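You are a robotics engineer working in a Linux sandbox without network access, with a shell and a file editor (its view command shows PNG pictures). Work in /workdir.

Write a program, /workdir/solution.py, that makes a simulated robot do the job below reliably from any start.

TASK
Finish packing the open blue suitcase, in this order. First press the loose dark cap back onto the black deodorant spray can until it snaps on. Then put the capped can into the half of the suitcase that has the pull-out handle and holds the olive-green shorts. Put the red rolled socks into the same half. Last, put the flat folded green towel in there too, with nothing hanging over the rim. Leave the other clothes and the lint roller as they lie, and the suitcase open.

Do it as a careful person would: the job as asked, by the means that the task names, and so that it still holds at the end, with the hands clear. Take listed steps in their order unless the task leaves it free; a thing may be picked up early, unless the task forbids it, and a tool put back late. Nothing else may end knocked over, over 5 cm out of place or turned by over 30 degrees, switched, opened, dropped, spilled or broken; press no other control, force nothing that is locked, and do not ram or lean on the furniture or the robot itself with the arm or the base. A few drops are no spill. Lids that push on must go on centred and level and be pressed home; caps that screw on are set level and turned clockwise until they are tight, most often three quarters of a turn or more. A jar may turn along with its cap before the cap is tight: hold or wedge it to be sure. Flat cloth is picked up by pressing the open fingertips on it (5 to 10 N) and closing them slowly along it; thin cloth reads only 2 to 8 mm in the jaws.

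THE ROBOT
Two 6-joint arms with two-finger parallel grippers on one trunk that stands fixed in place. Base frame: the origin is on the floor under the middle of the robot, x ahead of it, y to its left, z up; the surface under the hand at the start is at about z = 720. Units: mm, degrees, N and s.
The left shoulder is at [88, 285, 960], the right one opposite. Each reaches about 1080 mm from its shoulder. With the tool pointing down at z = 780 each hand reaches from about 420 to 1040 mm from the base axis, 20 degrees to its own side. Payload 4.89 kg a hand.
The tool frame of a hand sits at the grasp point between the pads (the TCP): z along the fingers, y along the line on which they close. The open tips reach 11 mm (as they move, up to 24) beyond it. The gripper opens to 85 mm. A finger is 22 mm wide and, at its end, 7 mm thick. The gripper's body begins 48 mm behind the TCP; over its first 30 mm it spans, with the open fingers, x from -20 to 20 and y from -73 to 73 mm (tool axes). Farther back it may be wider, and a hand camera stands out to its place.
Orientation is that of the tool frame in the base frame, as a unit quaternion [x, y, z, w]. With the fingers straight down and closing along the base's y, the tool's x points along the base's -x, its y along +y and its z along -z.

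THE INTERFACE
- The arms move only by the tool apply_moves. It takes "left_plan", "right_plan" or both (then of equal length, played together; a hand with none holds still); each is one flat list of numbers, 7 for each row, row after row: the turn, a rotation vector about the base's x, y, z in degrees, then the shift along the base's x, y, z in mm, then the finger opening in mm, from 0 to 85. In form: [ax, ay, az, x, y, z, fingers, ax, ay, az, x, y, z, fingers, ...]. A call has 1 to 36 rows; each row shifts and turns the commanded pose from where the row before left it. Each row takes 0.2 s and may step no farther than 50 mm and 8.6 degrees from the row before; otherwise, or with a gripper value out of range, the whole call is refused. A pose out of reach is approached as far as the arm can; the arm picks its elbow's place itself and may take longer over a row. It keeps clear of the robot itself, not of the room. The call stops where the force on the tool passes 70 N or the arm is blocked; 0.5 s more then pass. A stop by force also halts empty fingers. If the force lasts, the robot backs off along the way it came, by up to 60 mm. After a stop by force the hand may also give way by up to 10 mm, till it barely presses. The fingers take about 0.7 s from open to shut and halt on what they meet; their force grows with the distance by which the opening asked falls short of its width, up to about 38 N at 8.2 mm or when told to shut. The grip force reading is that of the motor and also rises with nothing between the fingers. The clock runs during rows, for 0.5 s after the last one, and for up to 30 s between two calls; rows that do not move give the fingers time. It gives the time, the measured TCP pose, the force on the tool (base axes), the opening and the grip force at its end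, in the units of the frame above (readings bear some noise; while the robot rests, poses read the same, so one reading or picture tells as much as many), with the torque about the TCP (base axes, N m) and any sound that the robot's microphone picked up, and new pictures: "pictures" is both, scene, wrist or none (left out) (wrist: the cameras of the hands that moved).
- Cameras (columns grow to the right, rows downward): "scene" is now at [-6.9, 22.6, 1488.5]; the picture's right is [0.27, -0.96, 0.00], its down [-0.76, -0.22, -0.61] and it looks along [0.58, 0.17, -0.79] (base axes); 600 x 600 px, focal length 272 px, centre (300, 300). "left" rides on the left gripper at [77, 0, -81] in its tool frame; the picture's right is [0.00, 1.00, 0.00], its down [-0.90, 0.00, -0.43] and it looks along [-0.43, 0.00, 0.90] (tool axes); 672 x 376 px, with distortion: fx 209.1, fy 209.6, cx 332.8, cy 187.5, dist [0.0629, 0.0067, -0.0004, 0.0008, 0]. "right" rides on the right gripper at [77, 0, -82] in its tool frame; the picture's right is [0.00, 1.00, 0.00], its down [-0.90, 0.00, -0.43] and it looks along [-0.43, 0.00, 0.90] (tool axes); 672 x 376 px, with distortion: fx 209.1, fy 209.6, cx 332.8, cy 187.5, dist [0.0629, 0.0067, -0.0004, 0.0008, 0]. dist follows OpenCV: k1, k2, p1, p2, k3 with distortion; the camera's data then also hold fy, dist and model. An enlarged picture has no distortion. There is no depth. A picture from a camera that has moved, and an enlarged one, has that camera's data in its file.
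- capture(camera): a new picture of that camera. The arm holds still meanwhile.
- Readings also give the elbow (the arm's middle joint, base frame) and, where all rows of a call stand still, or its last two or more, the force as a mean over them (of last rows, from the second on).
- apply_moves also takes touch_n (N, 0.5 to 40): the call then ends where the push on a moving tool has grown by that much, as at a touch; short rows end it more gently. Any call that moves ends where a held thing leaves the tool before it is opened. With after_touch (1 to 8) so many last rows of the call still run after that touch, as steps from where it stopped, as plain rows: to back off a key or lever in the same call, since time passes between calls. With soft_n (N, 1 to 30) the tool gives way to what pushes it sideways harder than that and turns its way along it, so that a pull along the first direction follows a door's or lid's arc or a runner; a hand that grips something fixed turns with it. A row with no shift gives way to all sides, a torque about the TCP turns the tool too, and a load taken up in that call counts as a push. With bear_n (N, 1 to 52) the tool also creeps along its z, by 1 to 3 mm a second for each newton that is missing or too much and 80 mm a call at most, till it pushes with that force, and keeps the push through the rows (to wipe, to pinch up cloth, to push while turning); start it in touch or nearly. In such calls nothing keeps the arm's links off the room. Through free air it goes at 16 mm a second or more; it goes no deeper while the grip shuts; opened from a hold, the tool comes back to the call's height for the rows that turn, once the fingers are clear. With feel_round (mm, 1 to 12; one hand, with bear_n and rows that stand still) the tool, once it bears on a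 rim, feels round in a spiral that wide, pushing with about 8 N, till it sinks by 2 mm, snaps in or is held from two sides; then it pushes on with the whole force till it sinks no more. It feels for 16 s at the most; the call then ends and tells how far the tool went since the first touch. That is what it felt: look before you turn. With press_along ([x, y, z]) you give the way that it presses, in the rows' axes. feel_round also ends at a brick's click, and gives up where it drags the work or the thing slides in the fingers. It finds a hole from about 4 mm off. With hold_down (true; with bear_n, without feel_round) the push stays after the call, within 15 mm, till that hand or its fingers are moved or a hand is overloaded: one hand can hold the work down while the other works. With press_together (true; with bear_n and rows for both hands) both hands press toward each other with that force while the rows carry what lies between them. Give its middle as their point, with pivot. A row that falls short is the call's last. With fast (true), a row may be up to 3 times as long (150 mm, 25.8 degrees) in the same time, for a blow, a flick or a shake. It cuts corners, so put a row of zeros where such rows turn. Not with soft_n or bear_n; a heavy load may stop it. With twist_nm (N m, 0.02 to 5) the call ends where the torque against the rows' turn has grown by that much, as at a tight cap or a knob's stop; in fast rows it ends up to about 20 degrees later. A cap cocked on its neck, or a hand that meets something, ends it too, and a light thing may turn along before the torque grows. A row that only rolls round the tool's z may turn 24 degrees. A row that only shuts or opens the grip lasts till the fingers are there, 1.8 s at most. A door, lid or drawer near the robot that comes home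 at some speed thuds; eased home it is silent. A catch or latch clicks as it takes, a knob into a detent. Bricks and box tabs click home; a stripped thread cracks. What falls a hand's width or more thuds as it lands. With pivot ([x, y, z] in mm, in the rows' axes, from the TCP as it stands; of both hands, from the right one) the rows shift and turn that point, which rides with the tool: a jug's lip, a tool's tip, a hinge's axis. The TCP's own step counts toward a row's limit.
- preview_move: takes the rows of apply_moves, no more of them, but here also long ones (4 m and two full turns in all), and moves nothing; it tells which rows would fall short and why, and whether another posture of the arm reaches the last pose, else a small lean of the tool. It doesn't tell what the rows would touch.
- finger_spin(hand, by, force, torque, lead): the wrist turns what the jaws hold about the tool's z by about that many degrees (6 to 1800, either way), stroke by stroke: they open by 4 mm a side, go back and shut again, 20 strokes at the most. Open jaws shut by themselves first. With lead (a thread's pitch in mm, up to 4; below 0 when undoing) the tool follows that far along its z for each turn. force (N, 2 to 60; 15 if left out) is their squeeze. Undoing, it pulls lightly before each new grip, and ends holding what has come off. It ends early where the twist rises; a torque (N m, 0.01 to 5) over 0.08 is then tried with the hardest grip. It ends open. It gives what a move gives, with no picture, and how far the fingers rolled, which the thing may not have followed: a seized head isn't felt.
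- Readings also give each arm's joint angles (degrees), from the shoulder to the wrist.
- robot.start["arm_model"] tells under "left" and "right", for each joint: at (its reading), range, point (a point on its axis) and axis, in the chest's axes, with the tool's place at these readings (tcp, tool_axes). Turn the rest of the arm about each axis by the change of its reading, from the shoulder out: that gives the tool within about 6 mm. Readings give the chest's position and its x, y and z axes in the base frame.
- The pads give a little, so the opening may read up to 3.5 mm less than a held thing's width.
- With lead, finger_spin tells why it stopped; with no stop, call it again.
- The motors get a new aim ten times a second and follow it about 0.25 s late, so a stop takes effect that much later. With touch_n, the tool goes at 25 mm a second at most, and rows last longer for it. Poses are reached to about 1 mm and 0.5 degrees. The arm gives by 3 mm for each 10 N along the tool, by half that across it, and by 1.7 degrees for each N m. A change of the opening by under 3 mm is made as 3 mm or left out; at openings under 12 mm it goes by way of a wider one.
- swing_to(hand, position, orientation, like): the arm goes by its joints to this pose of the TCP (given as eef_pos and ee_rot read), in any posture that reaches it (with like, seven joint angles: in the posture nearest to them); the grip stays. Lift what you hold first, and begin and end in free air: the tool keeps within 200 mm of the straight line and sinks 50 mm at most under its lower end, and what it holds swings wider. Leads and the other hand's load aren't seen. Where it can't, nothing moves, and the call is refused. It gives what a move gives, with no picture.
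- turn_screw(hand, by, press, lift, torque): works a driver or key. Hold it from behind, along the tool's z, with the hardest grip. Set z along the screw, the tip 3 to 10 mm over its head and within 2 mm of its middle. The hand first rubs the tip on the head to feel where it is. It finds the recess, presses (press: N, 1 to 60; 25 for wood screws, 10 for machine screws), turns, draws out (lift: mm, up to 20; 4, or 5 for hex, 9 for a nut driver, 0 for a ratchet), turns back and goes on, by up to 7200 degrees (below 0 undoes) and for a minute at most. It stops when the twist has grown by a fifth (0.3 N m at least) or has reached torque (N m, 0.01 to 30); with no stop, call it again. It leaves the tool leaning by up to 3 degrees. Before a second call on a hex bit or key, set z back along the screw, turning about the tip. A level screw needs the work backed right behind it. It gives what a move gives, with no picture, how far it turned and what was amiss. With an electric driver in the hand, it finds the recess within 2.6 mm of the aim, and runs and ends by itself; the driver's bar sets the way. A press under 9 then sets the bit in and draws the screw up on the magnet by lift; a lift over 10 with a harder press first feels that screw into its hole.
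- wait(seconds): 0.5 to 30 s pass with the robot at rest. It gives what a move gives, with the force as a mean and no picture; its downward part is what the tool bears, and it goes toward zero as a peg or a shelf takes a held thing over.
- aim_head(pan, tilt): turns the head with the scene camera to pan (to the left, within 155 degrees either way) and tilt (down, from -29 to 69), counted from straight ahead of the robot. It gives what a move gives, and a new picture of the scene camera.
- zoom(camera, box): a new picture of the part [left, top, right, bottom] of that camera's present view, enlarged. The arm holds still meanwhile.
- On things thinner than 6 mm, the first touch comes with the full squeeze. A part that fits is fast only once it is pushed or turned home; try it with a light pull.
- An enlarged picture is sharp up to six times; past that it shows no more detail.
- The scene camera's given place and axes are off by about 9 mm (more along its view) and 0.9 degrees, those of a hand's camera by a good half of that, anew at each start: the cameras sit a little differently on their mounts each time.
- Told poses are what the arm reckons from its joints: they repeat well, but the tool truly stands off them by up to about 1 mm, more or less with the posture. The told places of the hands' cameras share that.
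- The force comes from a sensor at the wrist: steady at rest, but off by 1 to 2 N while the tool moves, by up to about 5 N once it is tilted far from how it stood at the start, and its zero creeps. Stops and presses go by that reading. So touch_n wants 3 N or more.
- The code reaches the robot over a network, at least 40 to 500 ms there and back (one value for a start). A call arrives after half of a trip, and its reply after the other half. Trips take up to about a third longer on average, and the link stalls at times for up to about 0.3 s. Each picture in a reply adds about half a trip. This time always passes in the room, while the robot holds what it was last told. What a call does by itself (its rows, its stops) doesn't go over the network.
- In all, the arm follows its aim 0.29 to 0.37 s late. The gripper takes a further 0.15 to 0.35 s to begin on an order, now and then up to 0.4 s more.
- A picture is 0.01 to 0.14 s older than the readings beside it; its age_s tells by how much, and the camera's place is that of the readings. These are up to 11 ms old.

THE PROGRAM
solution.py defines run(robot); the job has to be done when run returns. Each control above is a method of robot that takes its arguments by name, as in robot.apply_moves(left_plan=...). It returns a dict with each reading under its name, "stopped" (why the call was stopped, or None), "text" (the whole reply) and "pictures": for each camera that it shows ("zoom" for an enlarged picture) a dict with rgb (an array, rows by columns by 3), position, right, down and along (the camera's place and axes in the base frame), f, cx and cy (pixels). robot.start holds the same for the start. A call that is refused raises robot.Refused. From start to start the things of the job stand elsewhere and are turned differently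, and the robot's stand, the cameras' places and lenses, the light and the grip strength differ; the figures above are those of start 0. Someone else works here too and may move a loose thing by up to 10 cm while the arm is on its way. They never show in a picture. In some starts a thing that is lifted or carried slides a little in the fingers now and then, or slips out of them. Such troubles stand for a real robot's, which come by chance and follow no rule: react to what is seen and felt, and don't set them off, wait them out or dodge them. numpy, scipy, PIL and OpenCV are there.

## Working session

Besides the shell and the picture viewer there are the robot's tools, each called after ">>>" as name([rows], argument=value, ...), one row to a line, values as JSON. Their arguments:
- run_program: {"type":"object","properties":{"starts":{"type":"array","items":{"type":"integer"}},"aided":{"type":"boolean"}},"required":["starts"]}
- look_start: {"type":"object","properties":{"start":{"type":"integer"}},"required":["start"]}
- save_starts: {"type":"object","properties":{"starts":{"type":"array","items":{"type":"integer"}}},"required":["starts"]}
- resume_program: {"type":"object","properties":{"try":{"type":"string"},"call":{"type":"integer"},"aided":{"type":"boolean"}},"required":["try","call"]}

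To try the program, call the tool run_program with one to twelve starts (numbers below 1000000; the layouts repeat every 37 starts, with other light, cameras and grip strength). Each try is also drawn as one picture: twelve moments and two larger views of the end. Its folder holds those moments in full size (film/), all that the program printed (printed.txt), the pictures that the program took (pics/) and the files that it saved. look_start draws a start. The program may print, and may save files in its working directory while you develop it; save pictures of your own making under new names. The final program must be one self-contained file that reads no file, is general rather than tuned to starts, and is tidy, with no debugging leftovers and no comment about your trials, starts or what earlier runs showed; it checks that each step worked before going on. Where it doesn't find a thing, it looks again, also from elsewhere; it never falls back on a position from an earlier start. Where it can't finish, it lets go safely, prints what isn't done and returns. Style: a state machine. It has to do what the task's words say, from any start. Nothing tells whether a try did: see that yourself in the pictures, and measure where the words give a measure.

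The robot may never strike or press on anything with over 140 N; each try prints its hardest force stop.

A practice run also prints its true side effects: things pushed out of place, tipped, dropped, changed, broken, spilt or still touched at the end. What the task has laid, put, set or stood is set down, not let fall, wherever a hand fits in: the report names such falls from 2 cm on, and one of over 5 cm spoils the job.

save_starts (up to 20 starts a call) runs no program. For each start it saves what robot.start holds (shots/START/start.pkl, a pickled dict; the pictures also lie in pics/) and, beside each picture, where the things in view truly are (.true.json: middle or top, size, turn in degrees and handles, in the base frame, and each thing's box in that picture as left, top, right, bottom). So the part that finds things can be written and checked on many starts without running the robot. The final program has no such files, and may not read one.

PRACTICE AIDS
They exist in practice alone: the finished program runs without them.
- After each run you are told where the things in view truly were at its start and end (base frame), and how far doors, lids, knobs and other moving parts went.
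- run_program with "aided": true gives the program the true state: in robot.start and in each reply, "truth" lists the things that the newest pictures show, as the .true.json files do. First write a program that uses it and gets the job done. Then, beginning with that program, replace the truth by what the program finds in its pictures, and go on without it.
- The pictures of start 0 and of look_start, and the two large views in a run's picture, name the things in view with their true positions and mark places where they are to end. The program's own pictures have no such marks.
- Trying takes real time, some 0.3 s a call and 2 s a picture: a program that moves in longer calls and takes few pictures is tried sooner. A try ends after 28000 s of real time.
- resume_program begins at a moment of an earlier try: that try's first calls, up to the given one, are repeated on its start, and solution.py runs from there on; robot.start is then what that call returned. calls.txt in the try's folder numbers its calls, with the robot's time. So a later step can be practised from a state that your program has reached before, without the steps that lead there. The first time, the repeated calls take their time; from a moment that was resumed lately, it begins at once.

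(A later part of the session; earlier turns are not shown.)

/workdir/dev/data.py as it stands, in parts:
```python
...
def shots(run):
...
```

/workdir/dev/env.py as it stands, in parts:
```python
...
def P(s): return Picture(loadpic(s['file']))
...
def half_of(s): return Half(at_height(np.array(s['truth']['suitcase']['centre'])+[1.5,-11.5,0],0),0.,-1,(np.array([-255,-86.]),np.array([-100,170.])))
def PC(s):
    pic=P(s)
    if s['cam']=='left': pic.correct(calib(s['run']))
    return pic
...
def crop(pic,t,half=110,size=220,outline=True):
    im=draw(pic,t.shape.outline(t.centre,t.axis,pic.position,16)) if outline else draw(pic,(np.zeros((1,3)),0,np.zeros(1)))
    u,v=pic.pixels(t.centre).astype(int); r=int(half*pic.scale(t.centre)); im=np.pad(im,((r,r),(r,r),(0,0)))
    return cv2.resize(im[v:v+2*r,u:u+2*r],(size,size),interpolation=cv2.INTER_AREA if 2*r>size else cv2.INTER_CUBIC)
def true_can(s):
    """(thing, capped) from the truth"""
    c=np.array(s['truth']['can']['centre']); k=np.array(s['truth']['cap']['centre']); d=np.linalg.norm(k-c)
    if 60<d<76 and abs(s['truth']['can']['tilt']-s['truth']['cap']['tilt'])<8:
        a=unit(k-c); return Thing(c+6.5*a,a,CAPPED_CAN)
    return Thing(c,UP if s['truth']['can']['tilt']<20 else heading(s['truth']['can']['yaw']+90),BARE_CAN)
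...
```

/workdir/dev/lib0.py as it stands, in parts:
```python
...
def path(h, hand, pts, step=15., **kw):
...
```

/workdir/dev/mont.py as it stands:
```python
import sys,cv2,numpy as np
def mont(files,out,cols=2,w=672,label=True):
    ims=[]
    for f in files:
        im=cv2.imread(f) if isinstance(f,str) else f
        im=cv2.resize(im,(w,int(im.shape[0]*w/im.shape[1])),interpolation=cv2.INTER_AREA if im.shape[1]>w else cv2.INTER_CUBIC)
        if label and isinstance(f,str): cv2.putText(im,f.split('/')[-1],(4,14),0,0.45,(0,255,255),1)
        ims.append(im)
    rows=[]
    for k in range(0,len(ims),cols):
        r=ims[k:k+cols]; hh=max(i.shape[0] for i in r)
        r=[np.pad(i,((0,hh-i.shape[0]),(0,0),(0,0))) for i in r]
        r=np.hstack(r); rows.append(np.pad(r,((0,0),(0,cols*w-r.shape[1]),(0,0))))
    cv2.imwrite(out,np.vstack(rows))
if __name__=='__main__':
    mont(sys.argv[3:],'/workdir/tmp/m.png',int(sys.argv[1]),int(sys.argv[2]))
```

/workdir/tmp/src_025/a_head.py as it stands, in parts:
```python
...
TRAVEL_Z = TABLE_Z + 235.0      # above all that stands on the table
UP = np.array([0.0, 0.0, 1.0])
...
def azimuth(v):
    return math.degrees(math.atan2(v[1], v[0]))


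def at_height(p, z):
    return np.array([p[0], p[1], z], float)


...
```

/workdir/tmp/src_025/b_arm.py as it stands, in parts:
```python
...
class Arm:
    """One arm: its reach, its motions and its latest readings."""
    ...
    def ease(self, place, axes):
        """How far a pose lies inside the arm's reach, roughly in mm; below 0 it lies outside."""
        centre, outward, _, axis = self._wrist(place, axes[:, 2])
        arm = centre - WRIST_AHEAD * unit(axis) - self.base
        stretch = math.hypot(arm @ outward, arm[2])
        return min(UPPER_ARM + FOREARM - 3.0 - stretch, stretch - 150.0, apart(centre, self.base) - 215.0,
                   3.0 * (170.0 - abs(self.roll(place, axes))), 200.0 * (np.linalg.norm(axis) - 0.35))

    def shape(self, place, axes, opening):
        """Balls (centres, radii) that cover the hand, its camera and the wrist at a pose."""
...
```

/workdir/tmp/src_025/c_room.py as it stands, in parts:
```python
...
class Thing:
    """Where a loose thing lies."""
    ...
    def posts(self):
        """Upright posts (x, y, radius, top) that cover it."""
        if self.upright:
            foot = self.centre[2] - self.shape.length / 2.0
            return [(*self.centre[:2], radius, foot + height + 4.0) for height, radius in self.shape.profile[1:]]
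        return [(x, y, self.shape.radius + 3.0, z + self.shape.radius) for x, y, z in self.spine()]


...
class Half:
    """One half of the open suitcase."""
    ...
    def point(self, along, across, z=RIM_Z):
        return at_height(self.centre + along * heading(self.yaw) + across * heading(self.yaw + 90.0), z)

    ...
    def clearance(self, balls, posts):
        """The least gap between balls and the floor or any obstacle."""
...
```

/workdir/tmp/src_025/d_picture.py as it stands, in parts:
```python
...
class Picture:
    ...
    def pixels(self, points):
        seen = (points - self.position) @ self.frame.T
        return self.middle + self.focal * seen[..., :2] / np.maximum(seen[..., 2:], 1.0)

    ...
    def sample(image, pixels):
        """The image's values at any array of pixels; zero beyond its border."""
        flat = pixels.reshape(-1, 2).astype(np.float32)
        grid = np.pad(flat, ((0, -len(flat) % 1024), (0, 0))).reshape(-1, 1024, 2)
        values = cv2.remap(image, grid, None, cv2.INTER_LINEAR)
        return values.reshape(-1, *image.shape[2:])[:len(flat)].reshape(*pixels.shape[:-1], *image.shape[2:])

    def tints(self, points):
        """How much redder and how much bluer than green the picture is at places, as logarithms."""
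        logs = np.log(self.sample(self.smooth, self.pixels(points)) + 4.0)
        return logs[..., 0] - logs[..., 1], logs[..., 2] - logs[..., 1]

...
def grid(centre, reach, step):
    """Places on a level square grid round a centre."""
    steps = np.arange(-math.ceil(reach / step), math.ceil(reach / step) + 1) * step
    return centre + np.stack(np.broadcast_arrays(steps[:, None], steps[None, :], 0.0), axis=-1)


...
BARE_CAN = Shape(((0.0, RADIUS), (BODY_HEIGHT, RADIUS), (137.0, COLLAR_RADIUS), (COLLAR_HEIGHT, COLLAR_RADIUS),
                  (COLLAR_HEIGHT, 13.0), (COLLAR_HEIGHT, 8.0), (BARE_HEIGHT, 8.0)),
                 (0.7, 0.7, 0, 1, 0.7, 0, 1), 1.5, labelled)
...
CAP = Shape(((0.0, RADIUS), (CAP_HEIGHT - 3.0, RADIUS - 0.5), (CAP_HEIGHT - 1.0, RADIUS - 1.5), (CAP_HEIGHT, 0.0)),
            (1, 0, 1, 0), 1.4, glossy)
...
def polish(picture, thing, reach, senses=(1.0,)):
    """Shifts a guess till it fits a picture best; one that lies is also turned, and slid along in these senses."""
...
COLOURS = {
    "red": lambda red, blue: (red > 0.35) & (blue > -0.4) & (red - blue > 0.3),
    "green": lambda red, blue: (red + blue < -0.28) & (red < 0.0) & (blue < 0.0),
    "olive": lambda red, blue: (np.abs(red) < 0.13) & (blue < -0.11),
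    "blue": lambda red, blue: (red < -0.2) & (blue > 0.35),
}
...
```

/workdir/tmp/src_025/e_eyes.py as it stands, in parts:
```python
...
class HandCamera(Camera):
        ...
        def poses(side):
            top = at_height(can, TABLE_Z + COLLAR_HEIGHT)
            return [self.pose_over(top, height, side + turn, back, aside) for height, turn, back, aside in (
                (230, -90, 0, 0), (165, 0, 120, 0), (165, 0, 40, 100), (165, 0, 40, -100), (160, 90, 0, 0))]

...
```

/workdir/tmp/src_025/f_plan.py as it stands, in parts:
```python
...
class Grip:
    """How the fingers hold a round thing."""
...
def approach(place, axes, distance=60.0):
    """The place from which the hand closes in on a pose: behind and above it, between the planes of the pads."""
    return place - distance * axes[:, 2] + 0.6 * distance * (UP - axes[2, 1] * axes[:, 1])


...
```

View /workdir/tmp/m.png

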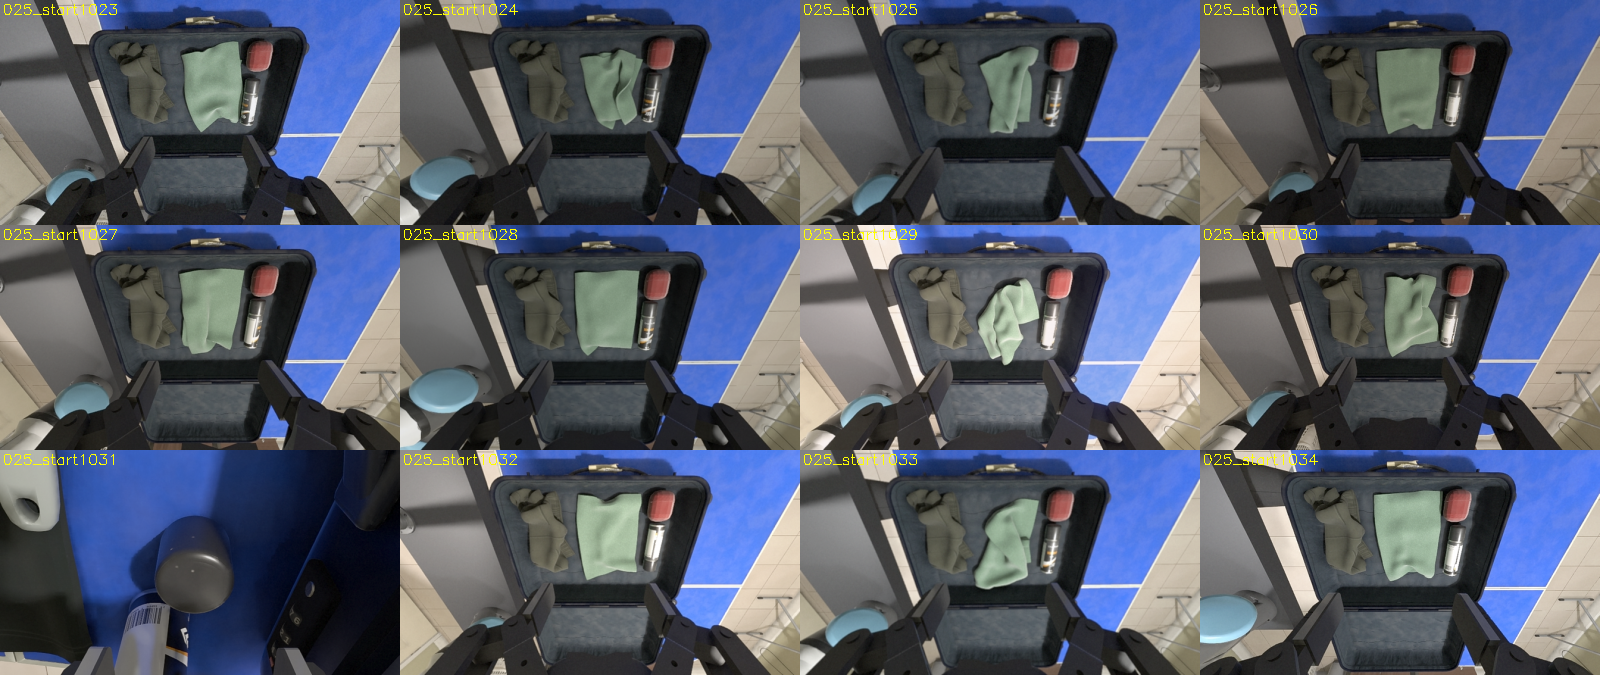

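>>> run_program(starts=[1029,1030,1031], aided=true)

```text
start 1029: the program ran to its end; ended at 297 s after 145 calls; force stops 0; side effects: none; picture: runs/026_start1029/film.png
truly, at the start (base frame, mm): deodorant can middle [326.0, 187.0, 797.0], turned -122.0 degrees; suitcase middle [561.0, -84.0, 780.0], turned -90.0 degrees; clean rolled socks middle [750.0, 170.0, 748.0]; folded towel middle [402.0, 700.0, 725.0], its own corners [[507.0, 851.0, 723.0], [499.0, 849.0, 729.0], [500.0, 551.0, 728.0], [503.0, 553.0, 723.0]], 53% lying open; baggage label middle [578.0, 117.0, 816.0], its own corners [[547.0, 116.0, 794.0], [618.0, 119.0, 798.0], [587.0, 117.0, 829.0], [564.0, 117.0, 835.0]], 24% lying open; dirt-bike t-shirt middle [589.0, 377.0, 726.0], its own corners (two of the hem, then the upper outer ends) [[279.0, 322.0, 731.0], [278.0, 319.0, 727.0], [778.0, 345.0, 725.0], [758.0, 472.0, 732.0]], the middle of its top edge [858.0, 423.0, 722.0], 51% lying open; olive shorts middle [381.0, -56.0, 770.0], its own corners (two of the hem, then the upper outer ends) [[308.0, 61.0, 792.0], [308.0, -157.0, 756.0], [466.0, -134.0, 747.0], [423.0, 76.0, 747.0]], the middle of its top edge [424.0, -55.0, 747.0], 27% lying open; grey lint roller roll middle [582.0, 263.0, 748.0], turned to -0.7 degrees (shut 0.0, open 360.0); suitcase pull handle middle [457.0, -98.0, 734.0], slid to 0.0 (shut 0.0, open 400.0); flower-print t-shirt middle [766.0, 710.0, 739.0], its own corners (two of the hem, then the upper outer ends) [[791.0, 747.0, 727.0], [638.0, 786.0, 761.0], [675.0, 667.0, 742.0], [923.0, 737.0, 732.0]], the middle of its top edge [910.0, 647.0, 722.0], 22% lying open; lint roller middle [506.0, 258.0, 745.0], turned -86.0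 degrees; lid middle [400.0, 160.0, 741.0], turned -90.0 degrees
truly, at the end (base frame, mm): deodorant can middle [738.0, -111.0, 770.0], turned -180.0 degrees; suitcase middle [561.0, -84.0, 780.0], turned -90.0 degrees; clean rolled socks middle [742.0, 30.0, 774.0]; folded towel middle [591.0, -27.0, 760.0], its own corners [[687.0, -96.0, 749.0], [674.0, -63.0, 749.0], [698.0, -103.0, 758.0], [690.0, -105.0, 753.0]], 26% lying open; lock-side suitcase hook middle [405.0, -710.0, 815.0], turned to 90.0 degrees (shut 0.0, open 90.0); suitcase lid middle [562.0, -503.0, 750.0], turned to 180.0 degrees (shut 0.0, open 180.0); wheel-side suitcase hook middle [760.0, -710.0, 815.0], turned to 90.0 degrees (shut 0.0, open 90.0)
truly, parts that move: grey lint roller roll turns from 0 (shut) to 360 (open) degrees: -0.7 at the start, -0.7 to -0.7 on the way, -0.7 at the end; suitcase pull handle slides from 0 (shut) to 400 (open) mm: 0 at the start, 0 to 0 on the way, 0 at the end; suitcase lid turns from 0 (shut) to 180 (open) degrees: 180 at the start, 180 to 180 on the way, 180 at the end; pull handle release button slides from 0 (shut) to 4 (open) mm: -0 at the start, -0 to -0 on the way, -0 at the end; first lock dial turns from 0 (shut) to 324 (open) degrees: 144 at the start, 144 to 144 on the way, 144 at the end; second lock dial turns from 0 (shut) to 324 (open) degrees: 72 at the start, 72 to 72 on the way, 72 at the end; third lock dial turns from 0 (shut) to 324 (open) degrees: 252 at the start, 252 to 252 on the way, 252 at the end; back left castor turns from 0 (shut) to 360 (open) degrees: 2.2 at the start, 2.2 to 2.4 on the way, 2.4 at the end
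moved towel 40 call 91
moved towel 25 call 95
moved towel 23 call 97
call 97 t 193.0 TAKE_TOWEL: the towel does not stay in one place
moved towel 40 call 105
moved towel 29 call 109
moved towel 23 call 111
call 111 t 214.0 TAKE_TOWEL: the towel does not stay in one place
moved towel 42 call 119
moved towel 21 call 123
moved towel 21 call 125
call 125 t 234.5 TAKE_TOWEL: the towel does not stay in one place
end inspect t 296.8 calls 146 cpu 15

start 1030: the program ran to its end; ended at 383 s after 127 calls; force stops 0; side effects: none; picture: runs/026_start1030/film.png
truly, at the start (base frame, mm): deodorant can middle [335.0, 171.0, 797.0], turned 15.0 degrees; suitcase middle [561.0, -84.0, 780.0], turned -90.0 degrees; clean rolled socks middle [750.0, 170.0, 748.0]; folded towel middle [402.0, 700.0, 725.0], its own corners [[507.0, 851.0, 723.0], [499.0, 849.0, 729.0], [500.0, 551.0, 728.0], [503.0, 553.0, 723.0]], 53% lying open; baggage label middle [578.0, 117.0, 816.0], its own corners [[547.0, 116.0, 794.0], [618.0, 119.0, 798.0], [587.0, 117.0, 829.0], [564.0, 117.0, 835.0]], 24% lying open; suitcase pull handle middle [457.0, -98.0, 734.0], slid to 0.0 (shut 0.0, open 400.0); olive shorts middle [381.0, -56.0, 770.0], its own corners (two of the hem, then the upper outer ends) [[308.0, 61.0, 792.0], [308.0, -157.0, 756.0], [466.0, -134.0, 747.0], [423.0, 76.0, 747.0]], the middle of its top edge [424.0, -55.0, 747.0], 27% lying open; lint roller middle [506.0, 258.0, 745.0], turned -86.0 degrees; grey lint roller roll middle [582.0, 263.0, 748.0], turned to -0.7 degrees (shut 0.0, open 360.0); lid middle [400.0, 160.0, 741.0], turned -90.0 degrees
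truly, at the end (base frame, mm): deodorant can middle [735.0, -112.0, 770.0], turned 180.0 degrees; suitcase middle [561.0, -84.0, 780.0], turned -90.0 degrees; clean rolled socks middle [742.0, 37.0, 774.0]; folded towel middle [593.0, -77.0, 760.0], its own corners [[656.0, 47.0, 749.0], [668.0, 77.0, 749.0], [706.0, -213.0, 749.0], [636.0, -93.0, 749.0]], 43% lying open; lock-side suitcase hook middle [405.0, -710.0, 815.0], turned to 90.0 degrees (shut 0.0, open 90.0); suitcase lid middle [562.0, -503.0, 750.0], turned to 180.0 degrees (shut 0.0, open 180.0); wheel-side suitcase hook middle [760.0, -710.0, 815.0], turned to 90.0 degrees (shut 0.0, open 90.0)
truly, parts that move: suitcase pull handle slides from 0 (shut) to 400 (open) mm: 0 at the start, 0 to 0 on the way, 0 at the end; grey lint roller roll turns from 0 (shut) to 360 (open) degrees: -0.7 at the start, -0.7 to -0.7 on the way, -0.7 at the end; suitcase lid turns from 0 (shut) to 180 (open) degrees: 180 at the start, 180 to 180 on the way, 180 at the end; pull handle release button slides from 0 (shut) to 4 (open) mm: -0 at the start, -0 to -0 on the way, -0 at the end; first lock dial turns from 0 (shut) to 324 (open) degrees: 144 at the start, 144 to 144 on the way, 144 at the end; second lock dial turns from 0 (shut) to 324 (open) degrees: 72 at the start, 72 to 72 on the way, 72 at the end; third lock dial turns from 0 (shut) to 324 (open) degrees: 252 at the start, 252 to 252 on the way, 252 at the end; lock-side suitcase hook turns from 0 (shut) to 90 (open) degrees: 90 at the start, 90 to 90 on the way, 90 at the end
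end inspect t 382.6 calls 128 cpu 94

start 1031: the program ran to its end; ended at 245 s after 108 calls; force stops 0; side effects: none; picture: runs/026_start1031/film.png
truly, at the start (base frame, mm): deodorant can middle [388.0, 127.0, 797.0], turned 1.0 degrees; suitcase middle [612.0, -134.0, 780.0], turned -90.0 degrees; clean rolled socks middle [800.0, 120.0, 748.0]; folded towel middle [452.0, 650.0, 725.0], its own corners [[557.0, 802.0, 723.0], [549.0, 799.0, 729.0], [550.0, 501.0, 728.0], [553.0, 503.0, 723.0]], 53% lying open; olive shorts middle [431.0, -106.0, 770.0], its own corners (two of the hem, then the upper outer ends) [[358.0, 11.0, 792.0], [358.0, -207.0, 756.0], [516.0, -184.0, 747.0], [473.0, 26.0, 747.0]], the middle of its top edge [474.0, -105.0, 747.0], 27% lying open; suitcase pull handle middle [507.0, -148.0, 734.0], slid to 0.0 (shut 0.0, open 400.0); dirt-bike t-shirt middle [639.0, 327.0, 726.0], its own corners (two of the hem, then the upper outer ends) [[329.0, 272.0, 731.0], [328.0, 269.0, 727.0], [828.0, 295.0, 725.0], [808.0, 422.0, 732.0]], the middle of its top edge [908.0, 374.0, 722.0], 51% lying open; grey lint roller roll middle [632.0, 213.0, 748.0], turned to -0.7 degrees (shut 0.0, open 360.0); baggage label middle [628.0, 68.0, 816.0], its own corners [[597.0, 67.0, 794.0], [668.0, 69.0, 798.0], [637.0, 68.0, 829.0], [614.0, 67.0, 835.0]], 24% lying open; lint roller middle [555.0, 208.0, 745.0], turned -86.0 degrees; pull handle release button middle [325.0, -148.0, 734.0], slid to -0.0 (shut 0.0, open 4.0); lid middle [450.0, 110.0, 741.0], turned -90.0 degrees
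truly, at the end (base frame, mm): deodorant can middle [785.0, -244.0, 770.0], turned 179.0 degrees; suitcase middle [612.0, -134.0, 780.0], turned -90.0 degrees; clean rolled socks middle [791.0, -21.0, 774.0]; folded towel middle [626.0, -131.0, 758.0], its own corners [[724.0, -47.0, 749.0], [737.0, 11.0, 749.0], [740.0, -236.0, 749.0], [614.0, -177.0, 749.0]], 45% lying open; lock-side suitcase hook middle [455.0, -760.0, 815.0], turned to 90.0 degrees (shut 0.0, open 90.0); suitcase lid middle [612.0, -553.0, 750.0], turned to 180.0 degrees (shut 0.0, open 180.0)
truly, parts that move: suitcase pull handle slides from 0 (shut) to 400 (open) mm: 0 at the start, 0 to 0 on the way, 0 at the end; grey lint roller roll turns from 0 (shut) to 360 (open) degrees: -0.7 at the start, -0.7 to -0.7 on the way, -0.7 at the end; pull handle release button slides from 0 (shut) to 4 (open) mm: -0 at the start, -0 to -0 on the way, -0 at the end; suitcase lid turns from 0 (shut) to 180 (open) degrees: 180 at the start, 180 to 180 on the way, 180 at the end; first lock dial turns from 0 (shut) to 324 (open) degrees: 144 at the start, 144 to 144 on the way, 144 at the end; second lock dial turns from 0 (shut) to 324 (open) degrees: 72 at the start, 72 to 72 on the way, 72 at the end; third lock dial turns from 0 (shut) to 324 (open) degrees: 252 at the start, 252 to 252 on the way, 252 at the end; back left castor turns from 0 (shut) to 360 (open) degrees: 2.2 at the start, 2.2 to 2.3 on the way, 2.3 at the end
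end inspect t 244.6 calls 109 cpu 16
```

```bash
cd /workdir; python3 dev/log.py 026_start1031 24 38 can,cap | cut -c1-240; echo; python3 dev/log.py 026_start1030 3 30 notes | cut -c1-160; echo; python3 dev/log.py 026_start1029 88 98 towel | cut -c1-200
```

```text
24 zoom left can[388,127,797]t0 cap[450,110,741]t0
     > best 0.91 ; spot cap left cap [450.5, 108.4, 741.5] up err [0.5, -1.6, 0.5] ; plan left o62.0 sl0.0 room -0 z [0.0, 0.0, -1.0] goal [451.0, 108.0, 742.0]
25 42.8 take_cap  [450.5,108.3,930.4] Fz 0.4 w 62.4  can[388,127,797]t0 cap[450,110,741]t0
26 zoom left can[388,127,797]t0 cap[450,110,741]t0
     > best 0.76 0.65 ; check cap 1.1 cap [451.5, 108.7, 741.5] up err [1.5, -1.3, 0.5]
27 47.4 take_cap touch=4.0 [451.1,108.2,845.5] Fz 0.2 w 62.4  can[388,127,797]t0 cap[450,110,741]t0
28 zoom left can[388,127,797]t0 cap[450,110,741]t0
     > best 0.75 0.41 ; check cap 0.7 cap [451.4, 109.4, 741.5] up err [1.4, -0.6, 0.5]
29 52.8 take_cap touch=4.0 [451.0,109.8,749.0] Fz 0.0 w 62.4  can[388,127,797]t0 cap[450,110,741]t0
30 54.3 take_cap  [450.9,109.8,749.0] Fz -0.2 w 47.5  can[388,127,797]t0 cap[451,110,742]t0
31 56.5 take_cap touch=8.0 [450.3,110.0,784.7] Fz -0.9 w 47.5  can[388,127,797]t0 cap[450,111,777]t0
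32 58.5 take_cap  [450.5,110.1,956.2] Fz -1.2 w 47.2  can[388,127,797]t0 cap[450,110,952]t3
33 60.5 seat_cap  [433.5,115.1,966.3] Fz -0.7 w 47.2  can[388,127,797]t0 cap[434,115,962]t3
34 zoom left can[388,127,797]t0 cap[434,115,962]t3
     > best 0.78 0.32 ; spot can left bare [389.4, 126.0, 797.0] up err [1.4, -1.0, 0.0]
35 63.5 seat_cap  [390.2,125.7,943.5] Fz -0.7 w 47.2  can[388,127,797]t0 cap[390,126,940]t3
36 64.4 seat_cap  [389.5,125.7,937.5] Fz -0.5 w 47.2  can[388,127,797]t0 cap[389,126,934]t3
37 69.0 seat_cap touch=3.5 [389.8,125.7,869.3] Fz -0.1 w 47.2 stopped in row 19 (left h can[390,127,797]t0 cap[390,126,866]t1
38 70.6 seat_cap  [389.8,125.7,869.5] Fz 0.1 w 70.5  can[390,127,797]t0 cap[390,127,865]t0

     > best 0.71 0.32 ; spot can scene bare [332.8, 171.3, 797.0] up err [-2.2, 0.3, 0.0]
     > best 0.60 0.40 ; best 0.60 0.40 ; spot can left bare [332.6, 171.1, 797.0] up err [-2.4, 0.1, 0.0]
     > best 0.59 0.40 ; best 0.59 0.40 ; spot can left bare [332.4, 171.3, 797.0] up err [-2.6, 0.3, 0.0]
     > best 0.58 0.40 ; best 0.58 0.40 ; spot can left bare [332.3, 172.1, 797.0] up err [-2.7, 1.1, 0.0]
     > best 0.43 0.43 ; best 0.47 0.43 ; spot can scene None
     > best 0.27 0.23 ; best 0.46 0.31 ; spot can left None
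     > best 0.52 0.43 ; best 0.52 0.43 ; spot can scene capped [329.0, -491.7, 829.5] up err [-6.0, -662.7, 32.5]
     > best 0.22 0.20 ; best 0.22 0.21 ; spot can right None
     > best 0.27 0.26 ; best 0.34 0.31 ; spot can right None
     > best 0.39 0.34 ; best 0.43 0.40 ; spot can left None
     > best 0.27 0.27 ; best 0.38 0.27 ; spot can left None
     > best 0.71 0.51 ; spot can left bare [332.3, 177.6, 797.0] up err [-2.7, 6.6, 0.0]
     > best 0.64 0.43 ; spot can left bare [332.4, 171.2, 797.0] up err [-2.6, 0.2, 0.0]
     > best 0.92 0.46

     > spot towel left  [397.0, 701.0, 729.0] 90 flat err [-5.0, 1.0, 4.0]
88 179.3 take_towel  [445.5,703.2,1067.4] Fz 0.5 w 85.0  towel[402,700,725]t
89 zoom left towel[402,700,725]t
     > spot towel left  [397.0, 701.0, 729.0] 90 flat err [-5.0, 1.0, 4.0]
90 181.7 take_towel  [397.2,833.0,838.3] Fz 0.3 w 56.3  towel[402,700,725]t
91 zoom left towel[402,700,725]t
     > spot towel left  [396.0, 741.0, 729.0] 90 err [-6.0, 41.0, 4.0] ; check towel 40.0  [396.0, 741.0, 729.0] 90 err [-6.0, 41.0, 4.0]
92 184.0 take_towel  [396.3,872.7,840.0] Fz 0.5 w 56.3  towel[402,700,725]t
93 zoom left towel[402,700,725]t
     > spot towel left  [395.0, 759.0, 729.0] 0 err [-7.0, 59.0, 4.0] ; check towel 18.0  [395.0, 759.0, 729.0] 0 err [-7.0, 59.0, 4.0]
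94 188.5 take_towel  [527.0,758.4,838.4] Fz 0.6 w 56.3  towel[402,700,725]t
95 zoom left towel[402,700,725]t
     > spot towel left  [410.0, 739.0, 729.0] 90 err [8.0, 39.0, 4.0] ; check towel 25.0  [410.0, 739.0, 729.0] 90 err [8.0, 39.0, 4.0]
96 193.0 take_towel  [409.5,871.7,839.2] Fz 0.1 w 56.3  towel[402,700,725]t
97 zoom left towel[402,700,725]t
     > spot towel left  [397.2, 758.2, 729.0] 1 err [-4.8, 58.2, 4.0] ; check towel 23.1  [397.2, 758.2, 729.0] 1 err [-4.8, 58.2, 4.0] ; ! Failed the towel does not stay in one place
98 194.6 take_towel  [409.5,871.7,839.2] Fz 0.4 w 71.0  towel[402,700,725]t
```

```bash
cd /workdir; cat > tmp/t47.py <<'E'
import sys; sys.path.insert(0,'dev')
from env import *
ims=[]
s=[s for s in shots('026_start1029') if s['n']==91][0]; pic=PC(s)
im=pic.rgb[:,:,::-1].astype(np.uint8).copy(); G=grid(np.array([400,700,729.]),200,6).reshape(-1,3); m=COLOURS['green'](*pic.tints(G))
for p in pic.pixels(G[m]): cv2.circle(im,(int(p[0]),int(p[1])),1,(0,0,255),-1)
ims.append(cv2.resize(im,(600,int(600*im.shape[0]/im.shape[1]))))
for y in (570,600,650,700,800): print(y,np.round(pic.tints(np.array([[400,y,729.]])),2).ravel(),pic.sample(pic.smooth,pic.pixels(np.array([[400,y,729.]]))).round())
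for n in (6,8):
    s=[s for s in shots('026_start1030') if s['n']==n][0]; pic=P(s); t=polish(pic,true_can(s),12); ims.append(crop(pic,t,130,336))
ims=[np.pad(i,((0,max(0,340-len(i))),(0,0),(0,0)))[:340] for i in ims]
cv2.imwrite('tmp/m.png',np.hstack(ims))
E
python3 tmp/t47.py; cat runs/025_start1031/pics/032_zoom.json runs/025_start1031/pics/035_zoom.json | tr -d ' \n' | cut -c1-900; echo; cat runs/025_start1031/pics/045_zoom.json | tr -d ' \n' | cut -c1-400
```

```text
570 [-0.08 -0.16] [[172. 187. 159.]]
600 [-0.09 -0.17] [[163. 179. 150.]]
650 [-0.1  -0.18] [[161. 178. 148.]]
700 [-0.12 -0.19] [[152. 171. 140.]]
800 [-0.13 -0.21] [[145. 166. 134.]]
{"position":[559.1,125.5,990.7],"right":[0.1738,-0.9847,0.0019],"down":[-0.7562,-0.1322,0.6408],"along":[-0.6308,-0.1129,-0.7677],"f":412.1,"cx":337.7,"cy":305.8,"age_s":0.049}{"position":[561.3,127.6,907.0],"right":[0.1743,-0.9847,0.0019],"down":[-0.7567,-0.1328,0.6402],"along":[-0.6301,-0.113,-0.7682],"f":519.8,"cx":335.6,"cy":243.0,"age_s":0.029}

{"position":[484.4,106.4,1050.0],"right":[-0.0012,-1.0,0.0001],"down":[-0.9017,0.0011,0.4325],"along":[-0.4325,0.0004,-0.9017],"f":358.2,"cx":337.5,"cy":305.0,"age_s":0.047}
```

View /workdir/tmp/m.png

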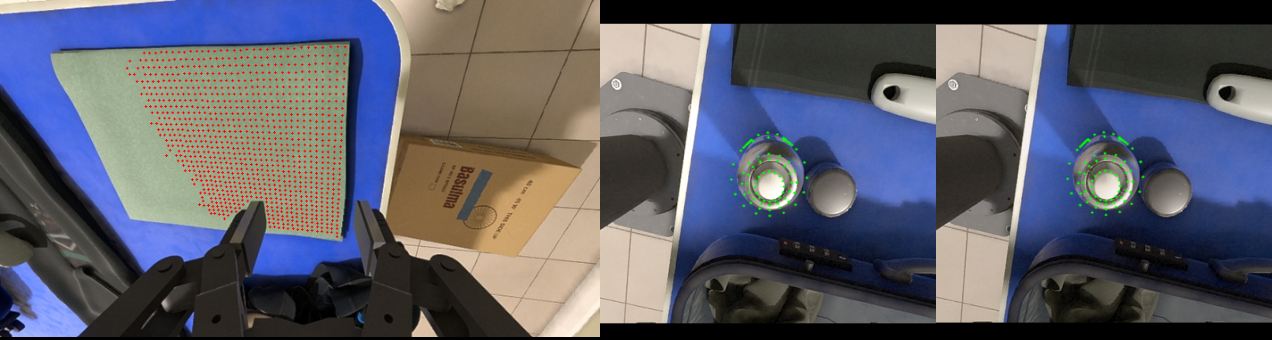

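```bash
cd /workdir
cat > tmp/t48.py <<'E'
import sys; sys.path.insert(0,'dev')
from env import *
import types
link=types.SimpleNamespace(); arm=Arm(link,'left')
half=Half(np.array([613.5,-145.5,0]),0.,-1,(np.array([-255,-86.]),np.array([-100,170.])))
cap=Thing(np.array([450,110,741.5]),UP,CAP); can=Thing(np.array([388,127,797.]),UP,BARE_CAN)
for op in (62,57):
 for slant in (0,-14,-26,-38,14,26,38):
    g=Grip(op,slant,8.5); res=[]
    for place,axes,roll in g.poses(cap):
        above=at_height(approach(place,axes),max(TRAVEL_Z,place[2]+60)); ease=min(arm.ease(place,axes),arm.ease(above,axes))
        c,r=arm.shape(place,axes,op); rooms=[half.clearance((c[i:i+1],r[i:i+1]),can.posts()) for i in range(len(r))]
        res.append((round(min(rooms),1),round(azimuth(axes[:,0])),round(ease),int(np.argmin(rooms))))
    print(op,slant,sorted(res,reverse=True)[:4])
E
python3 tmp/t48.py; cat > tmp/t49.py <<'E'
import sys; sys.path.insert(0,'dev')
from env import *
S=shots('026_start1031'); ims=[]
for n in (24,26,28):
    s=[s for s in S if s['n']==n][0]; pic=PC(s); h=half_of(s)
    im=(255*(pic.rgb[:,:,::-1]/255)**0.55).astype(np.uint8).copy()
    for a in range(-230,-60,10):
        for z,c in ((840,(0,255,0)),(782,(0,0,255))):
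            u=pic.pixels(h.point(a,197.5,z)); cv2.circle(im,(int(u[0]),int(u[1])),2,c,-1)
    ims.append(cv2.resize(im,(500,int(500*im.shape[0]/im.shape[1]))))
ims=[np.pad(i,((0,max(0,380-len(i))),(0,0),(0,0)))[:380] for i in ims]
cv2.imwrite('tmp/m.png',np.hstack(ims))
E
python3 tmp/t49.py
```

```text
62 0 [(0.7, 125, 130, 20), (0.7, 120, 130, 20), (-2.4, 115, 130, 16), (-3.0, 35, 130, 16)]
62 -14 [(-2.3, 30, 107, 17), (-2.5, 20, 80, 17), (-5.5, -80, 119, 20), (-6.5, -70, 92, 24)]
62 -26 [(-4.0, 50, 115, 15), (-4.2, 60, 112, 14), (-5.2, 10, 41, 17), (-6.7, 40, 112, 17)]
62 -38 [(-1.4, 50, 101, 0), (-1.5, 60, 96, 0), (-6.9, 40, 88, 15), (-7.8, 70, 91, 12)]
62 14 [(-2.3, -150, 127, 16), (-2.8, 120, 128, 16), (-4.5, 110, 127, 20), (-5.5, 100, 126, 20)]
62 26 [(-4.0, -130, 115, 14), (-4.2, -120, 112, 15), (-5.2, -170, 126, 16), (-6.7, -140, 118, 16)]
62 38 [(-1.4, -130, 101, 7), (-1.5, -120, 96, 7), (-6.9, -140, 107, 14), (-7.8, -110, 91, 13)]
57 0 [(0.7, 125, 130, 20), (0.7, 120, 130, 20), (-2.4, 115, 130, 16), (-3.0, 35, 130, 16)]
57 -14 [(-1.9, 20, 80, 17), (-2.0, 30, 107, 17), (-5.5, -80, 119, 20), (-6.5, -70, 92, 24)]
57 -26 [(-3.2, 50, 115, 15), (-3.8, 60, 112, 14), (-4.6, 10, 41, 17), (-6.2, 40, 112, 17)]
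57 -38 [(0.5, 50, 101, 0), (0.4, 60, 96, 12), (-5.9, 40, 88, 15), (-6.4, 70, 91, 12)]
57 14 [(-2.0, -150, 127, 16), (-2.7, 120, 128, 20), (-4.5, 110, 127, 20), (-5.5, 100, 126, 20)]
57 26 [(-3.2, -130, 115, 14), (-3.8, -120, 112, 15), (-4.6, -170, 126, 16), (-6.2, -140, 118, 16)]
57 38 [(0.5, -130, 101, 7), (0.4, -120, 96, 13), (-5.9, -140, 107, 14), (-6.4, -110, 91, 13)]
```

View /workdir/tmp/m.png

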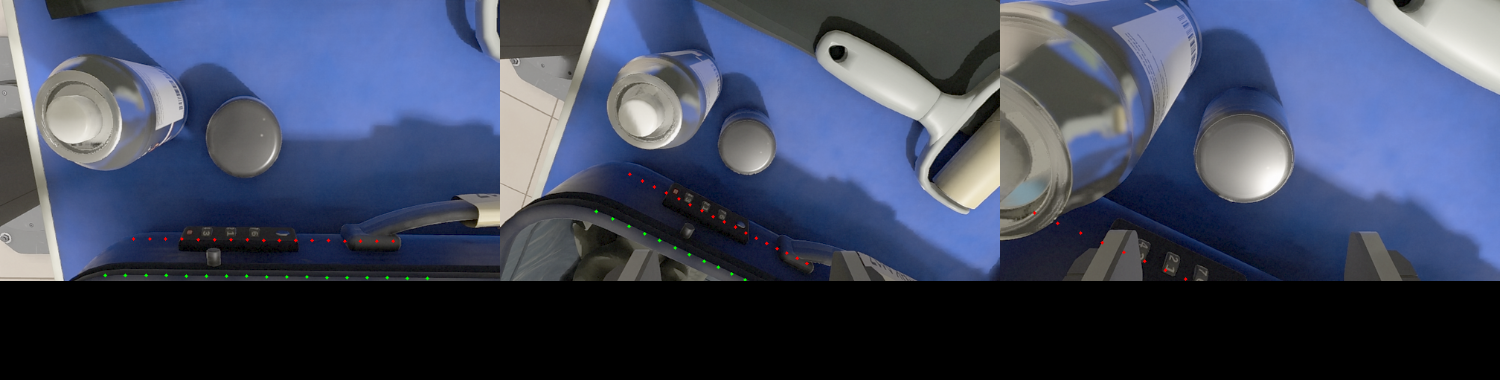

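```bash
cd /workdir; ls; wc -l src/*; cat build.sh
```

```text
__pycache__
build.sh
dev
pics
runs
shots
solution.py
src
start0
tmp
tools_a.py
tools_b.py
   85 src/a_head.py
  207 src/b_arm.py
  114 src/c_room.py
  267 src/d_picture.py
  283 src/e_eyes.py
   95 src/f_plan.py
  377 src/g_job.py
 1428 total
#!/bin/bash
cd /workdir
cat src/[a-h]_*.py > solution.py
[ "$1" = dev ] && cat ${2:-} dev/logwrap.py >> solution.py </dev/null
python3 -m py_compile solution.py && wc -l solution.py
```

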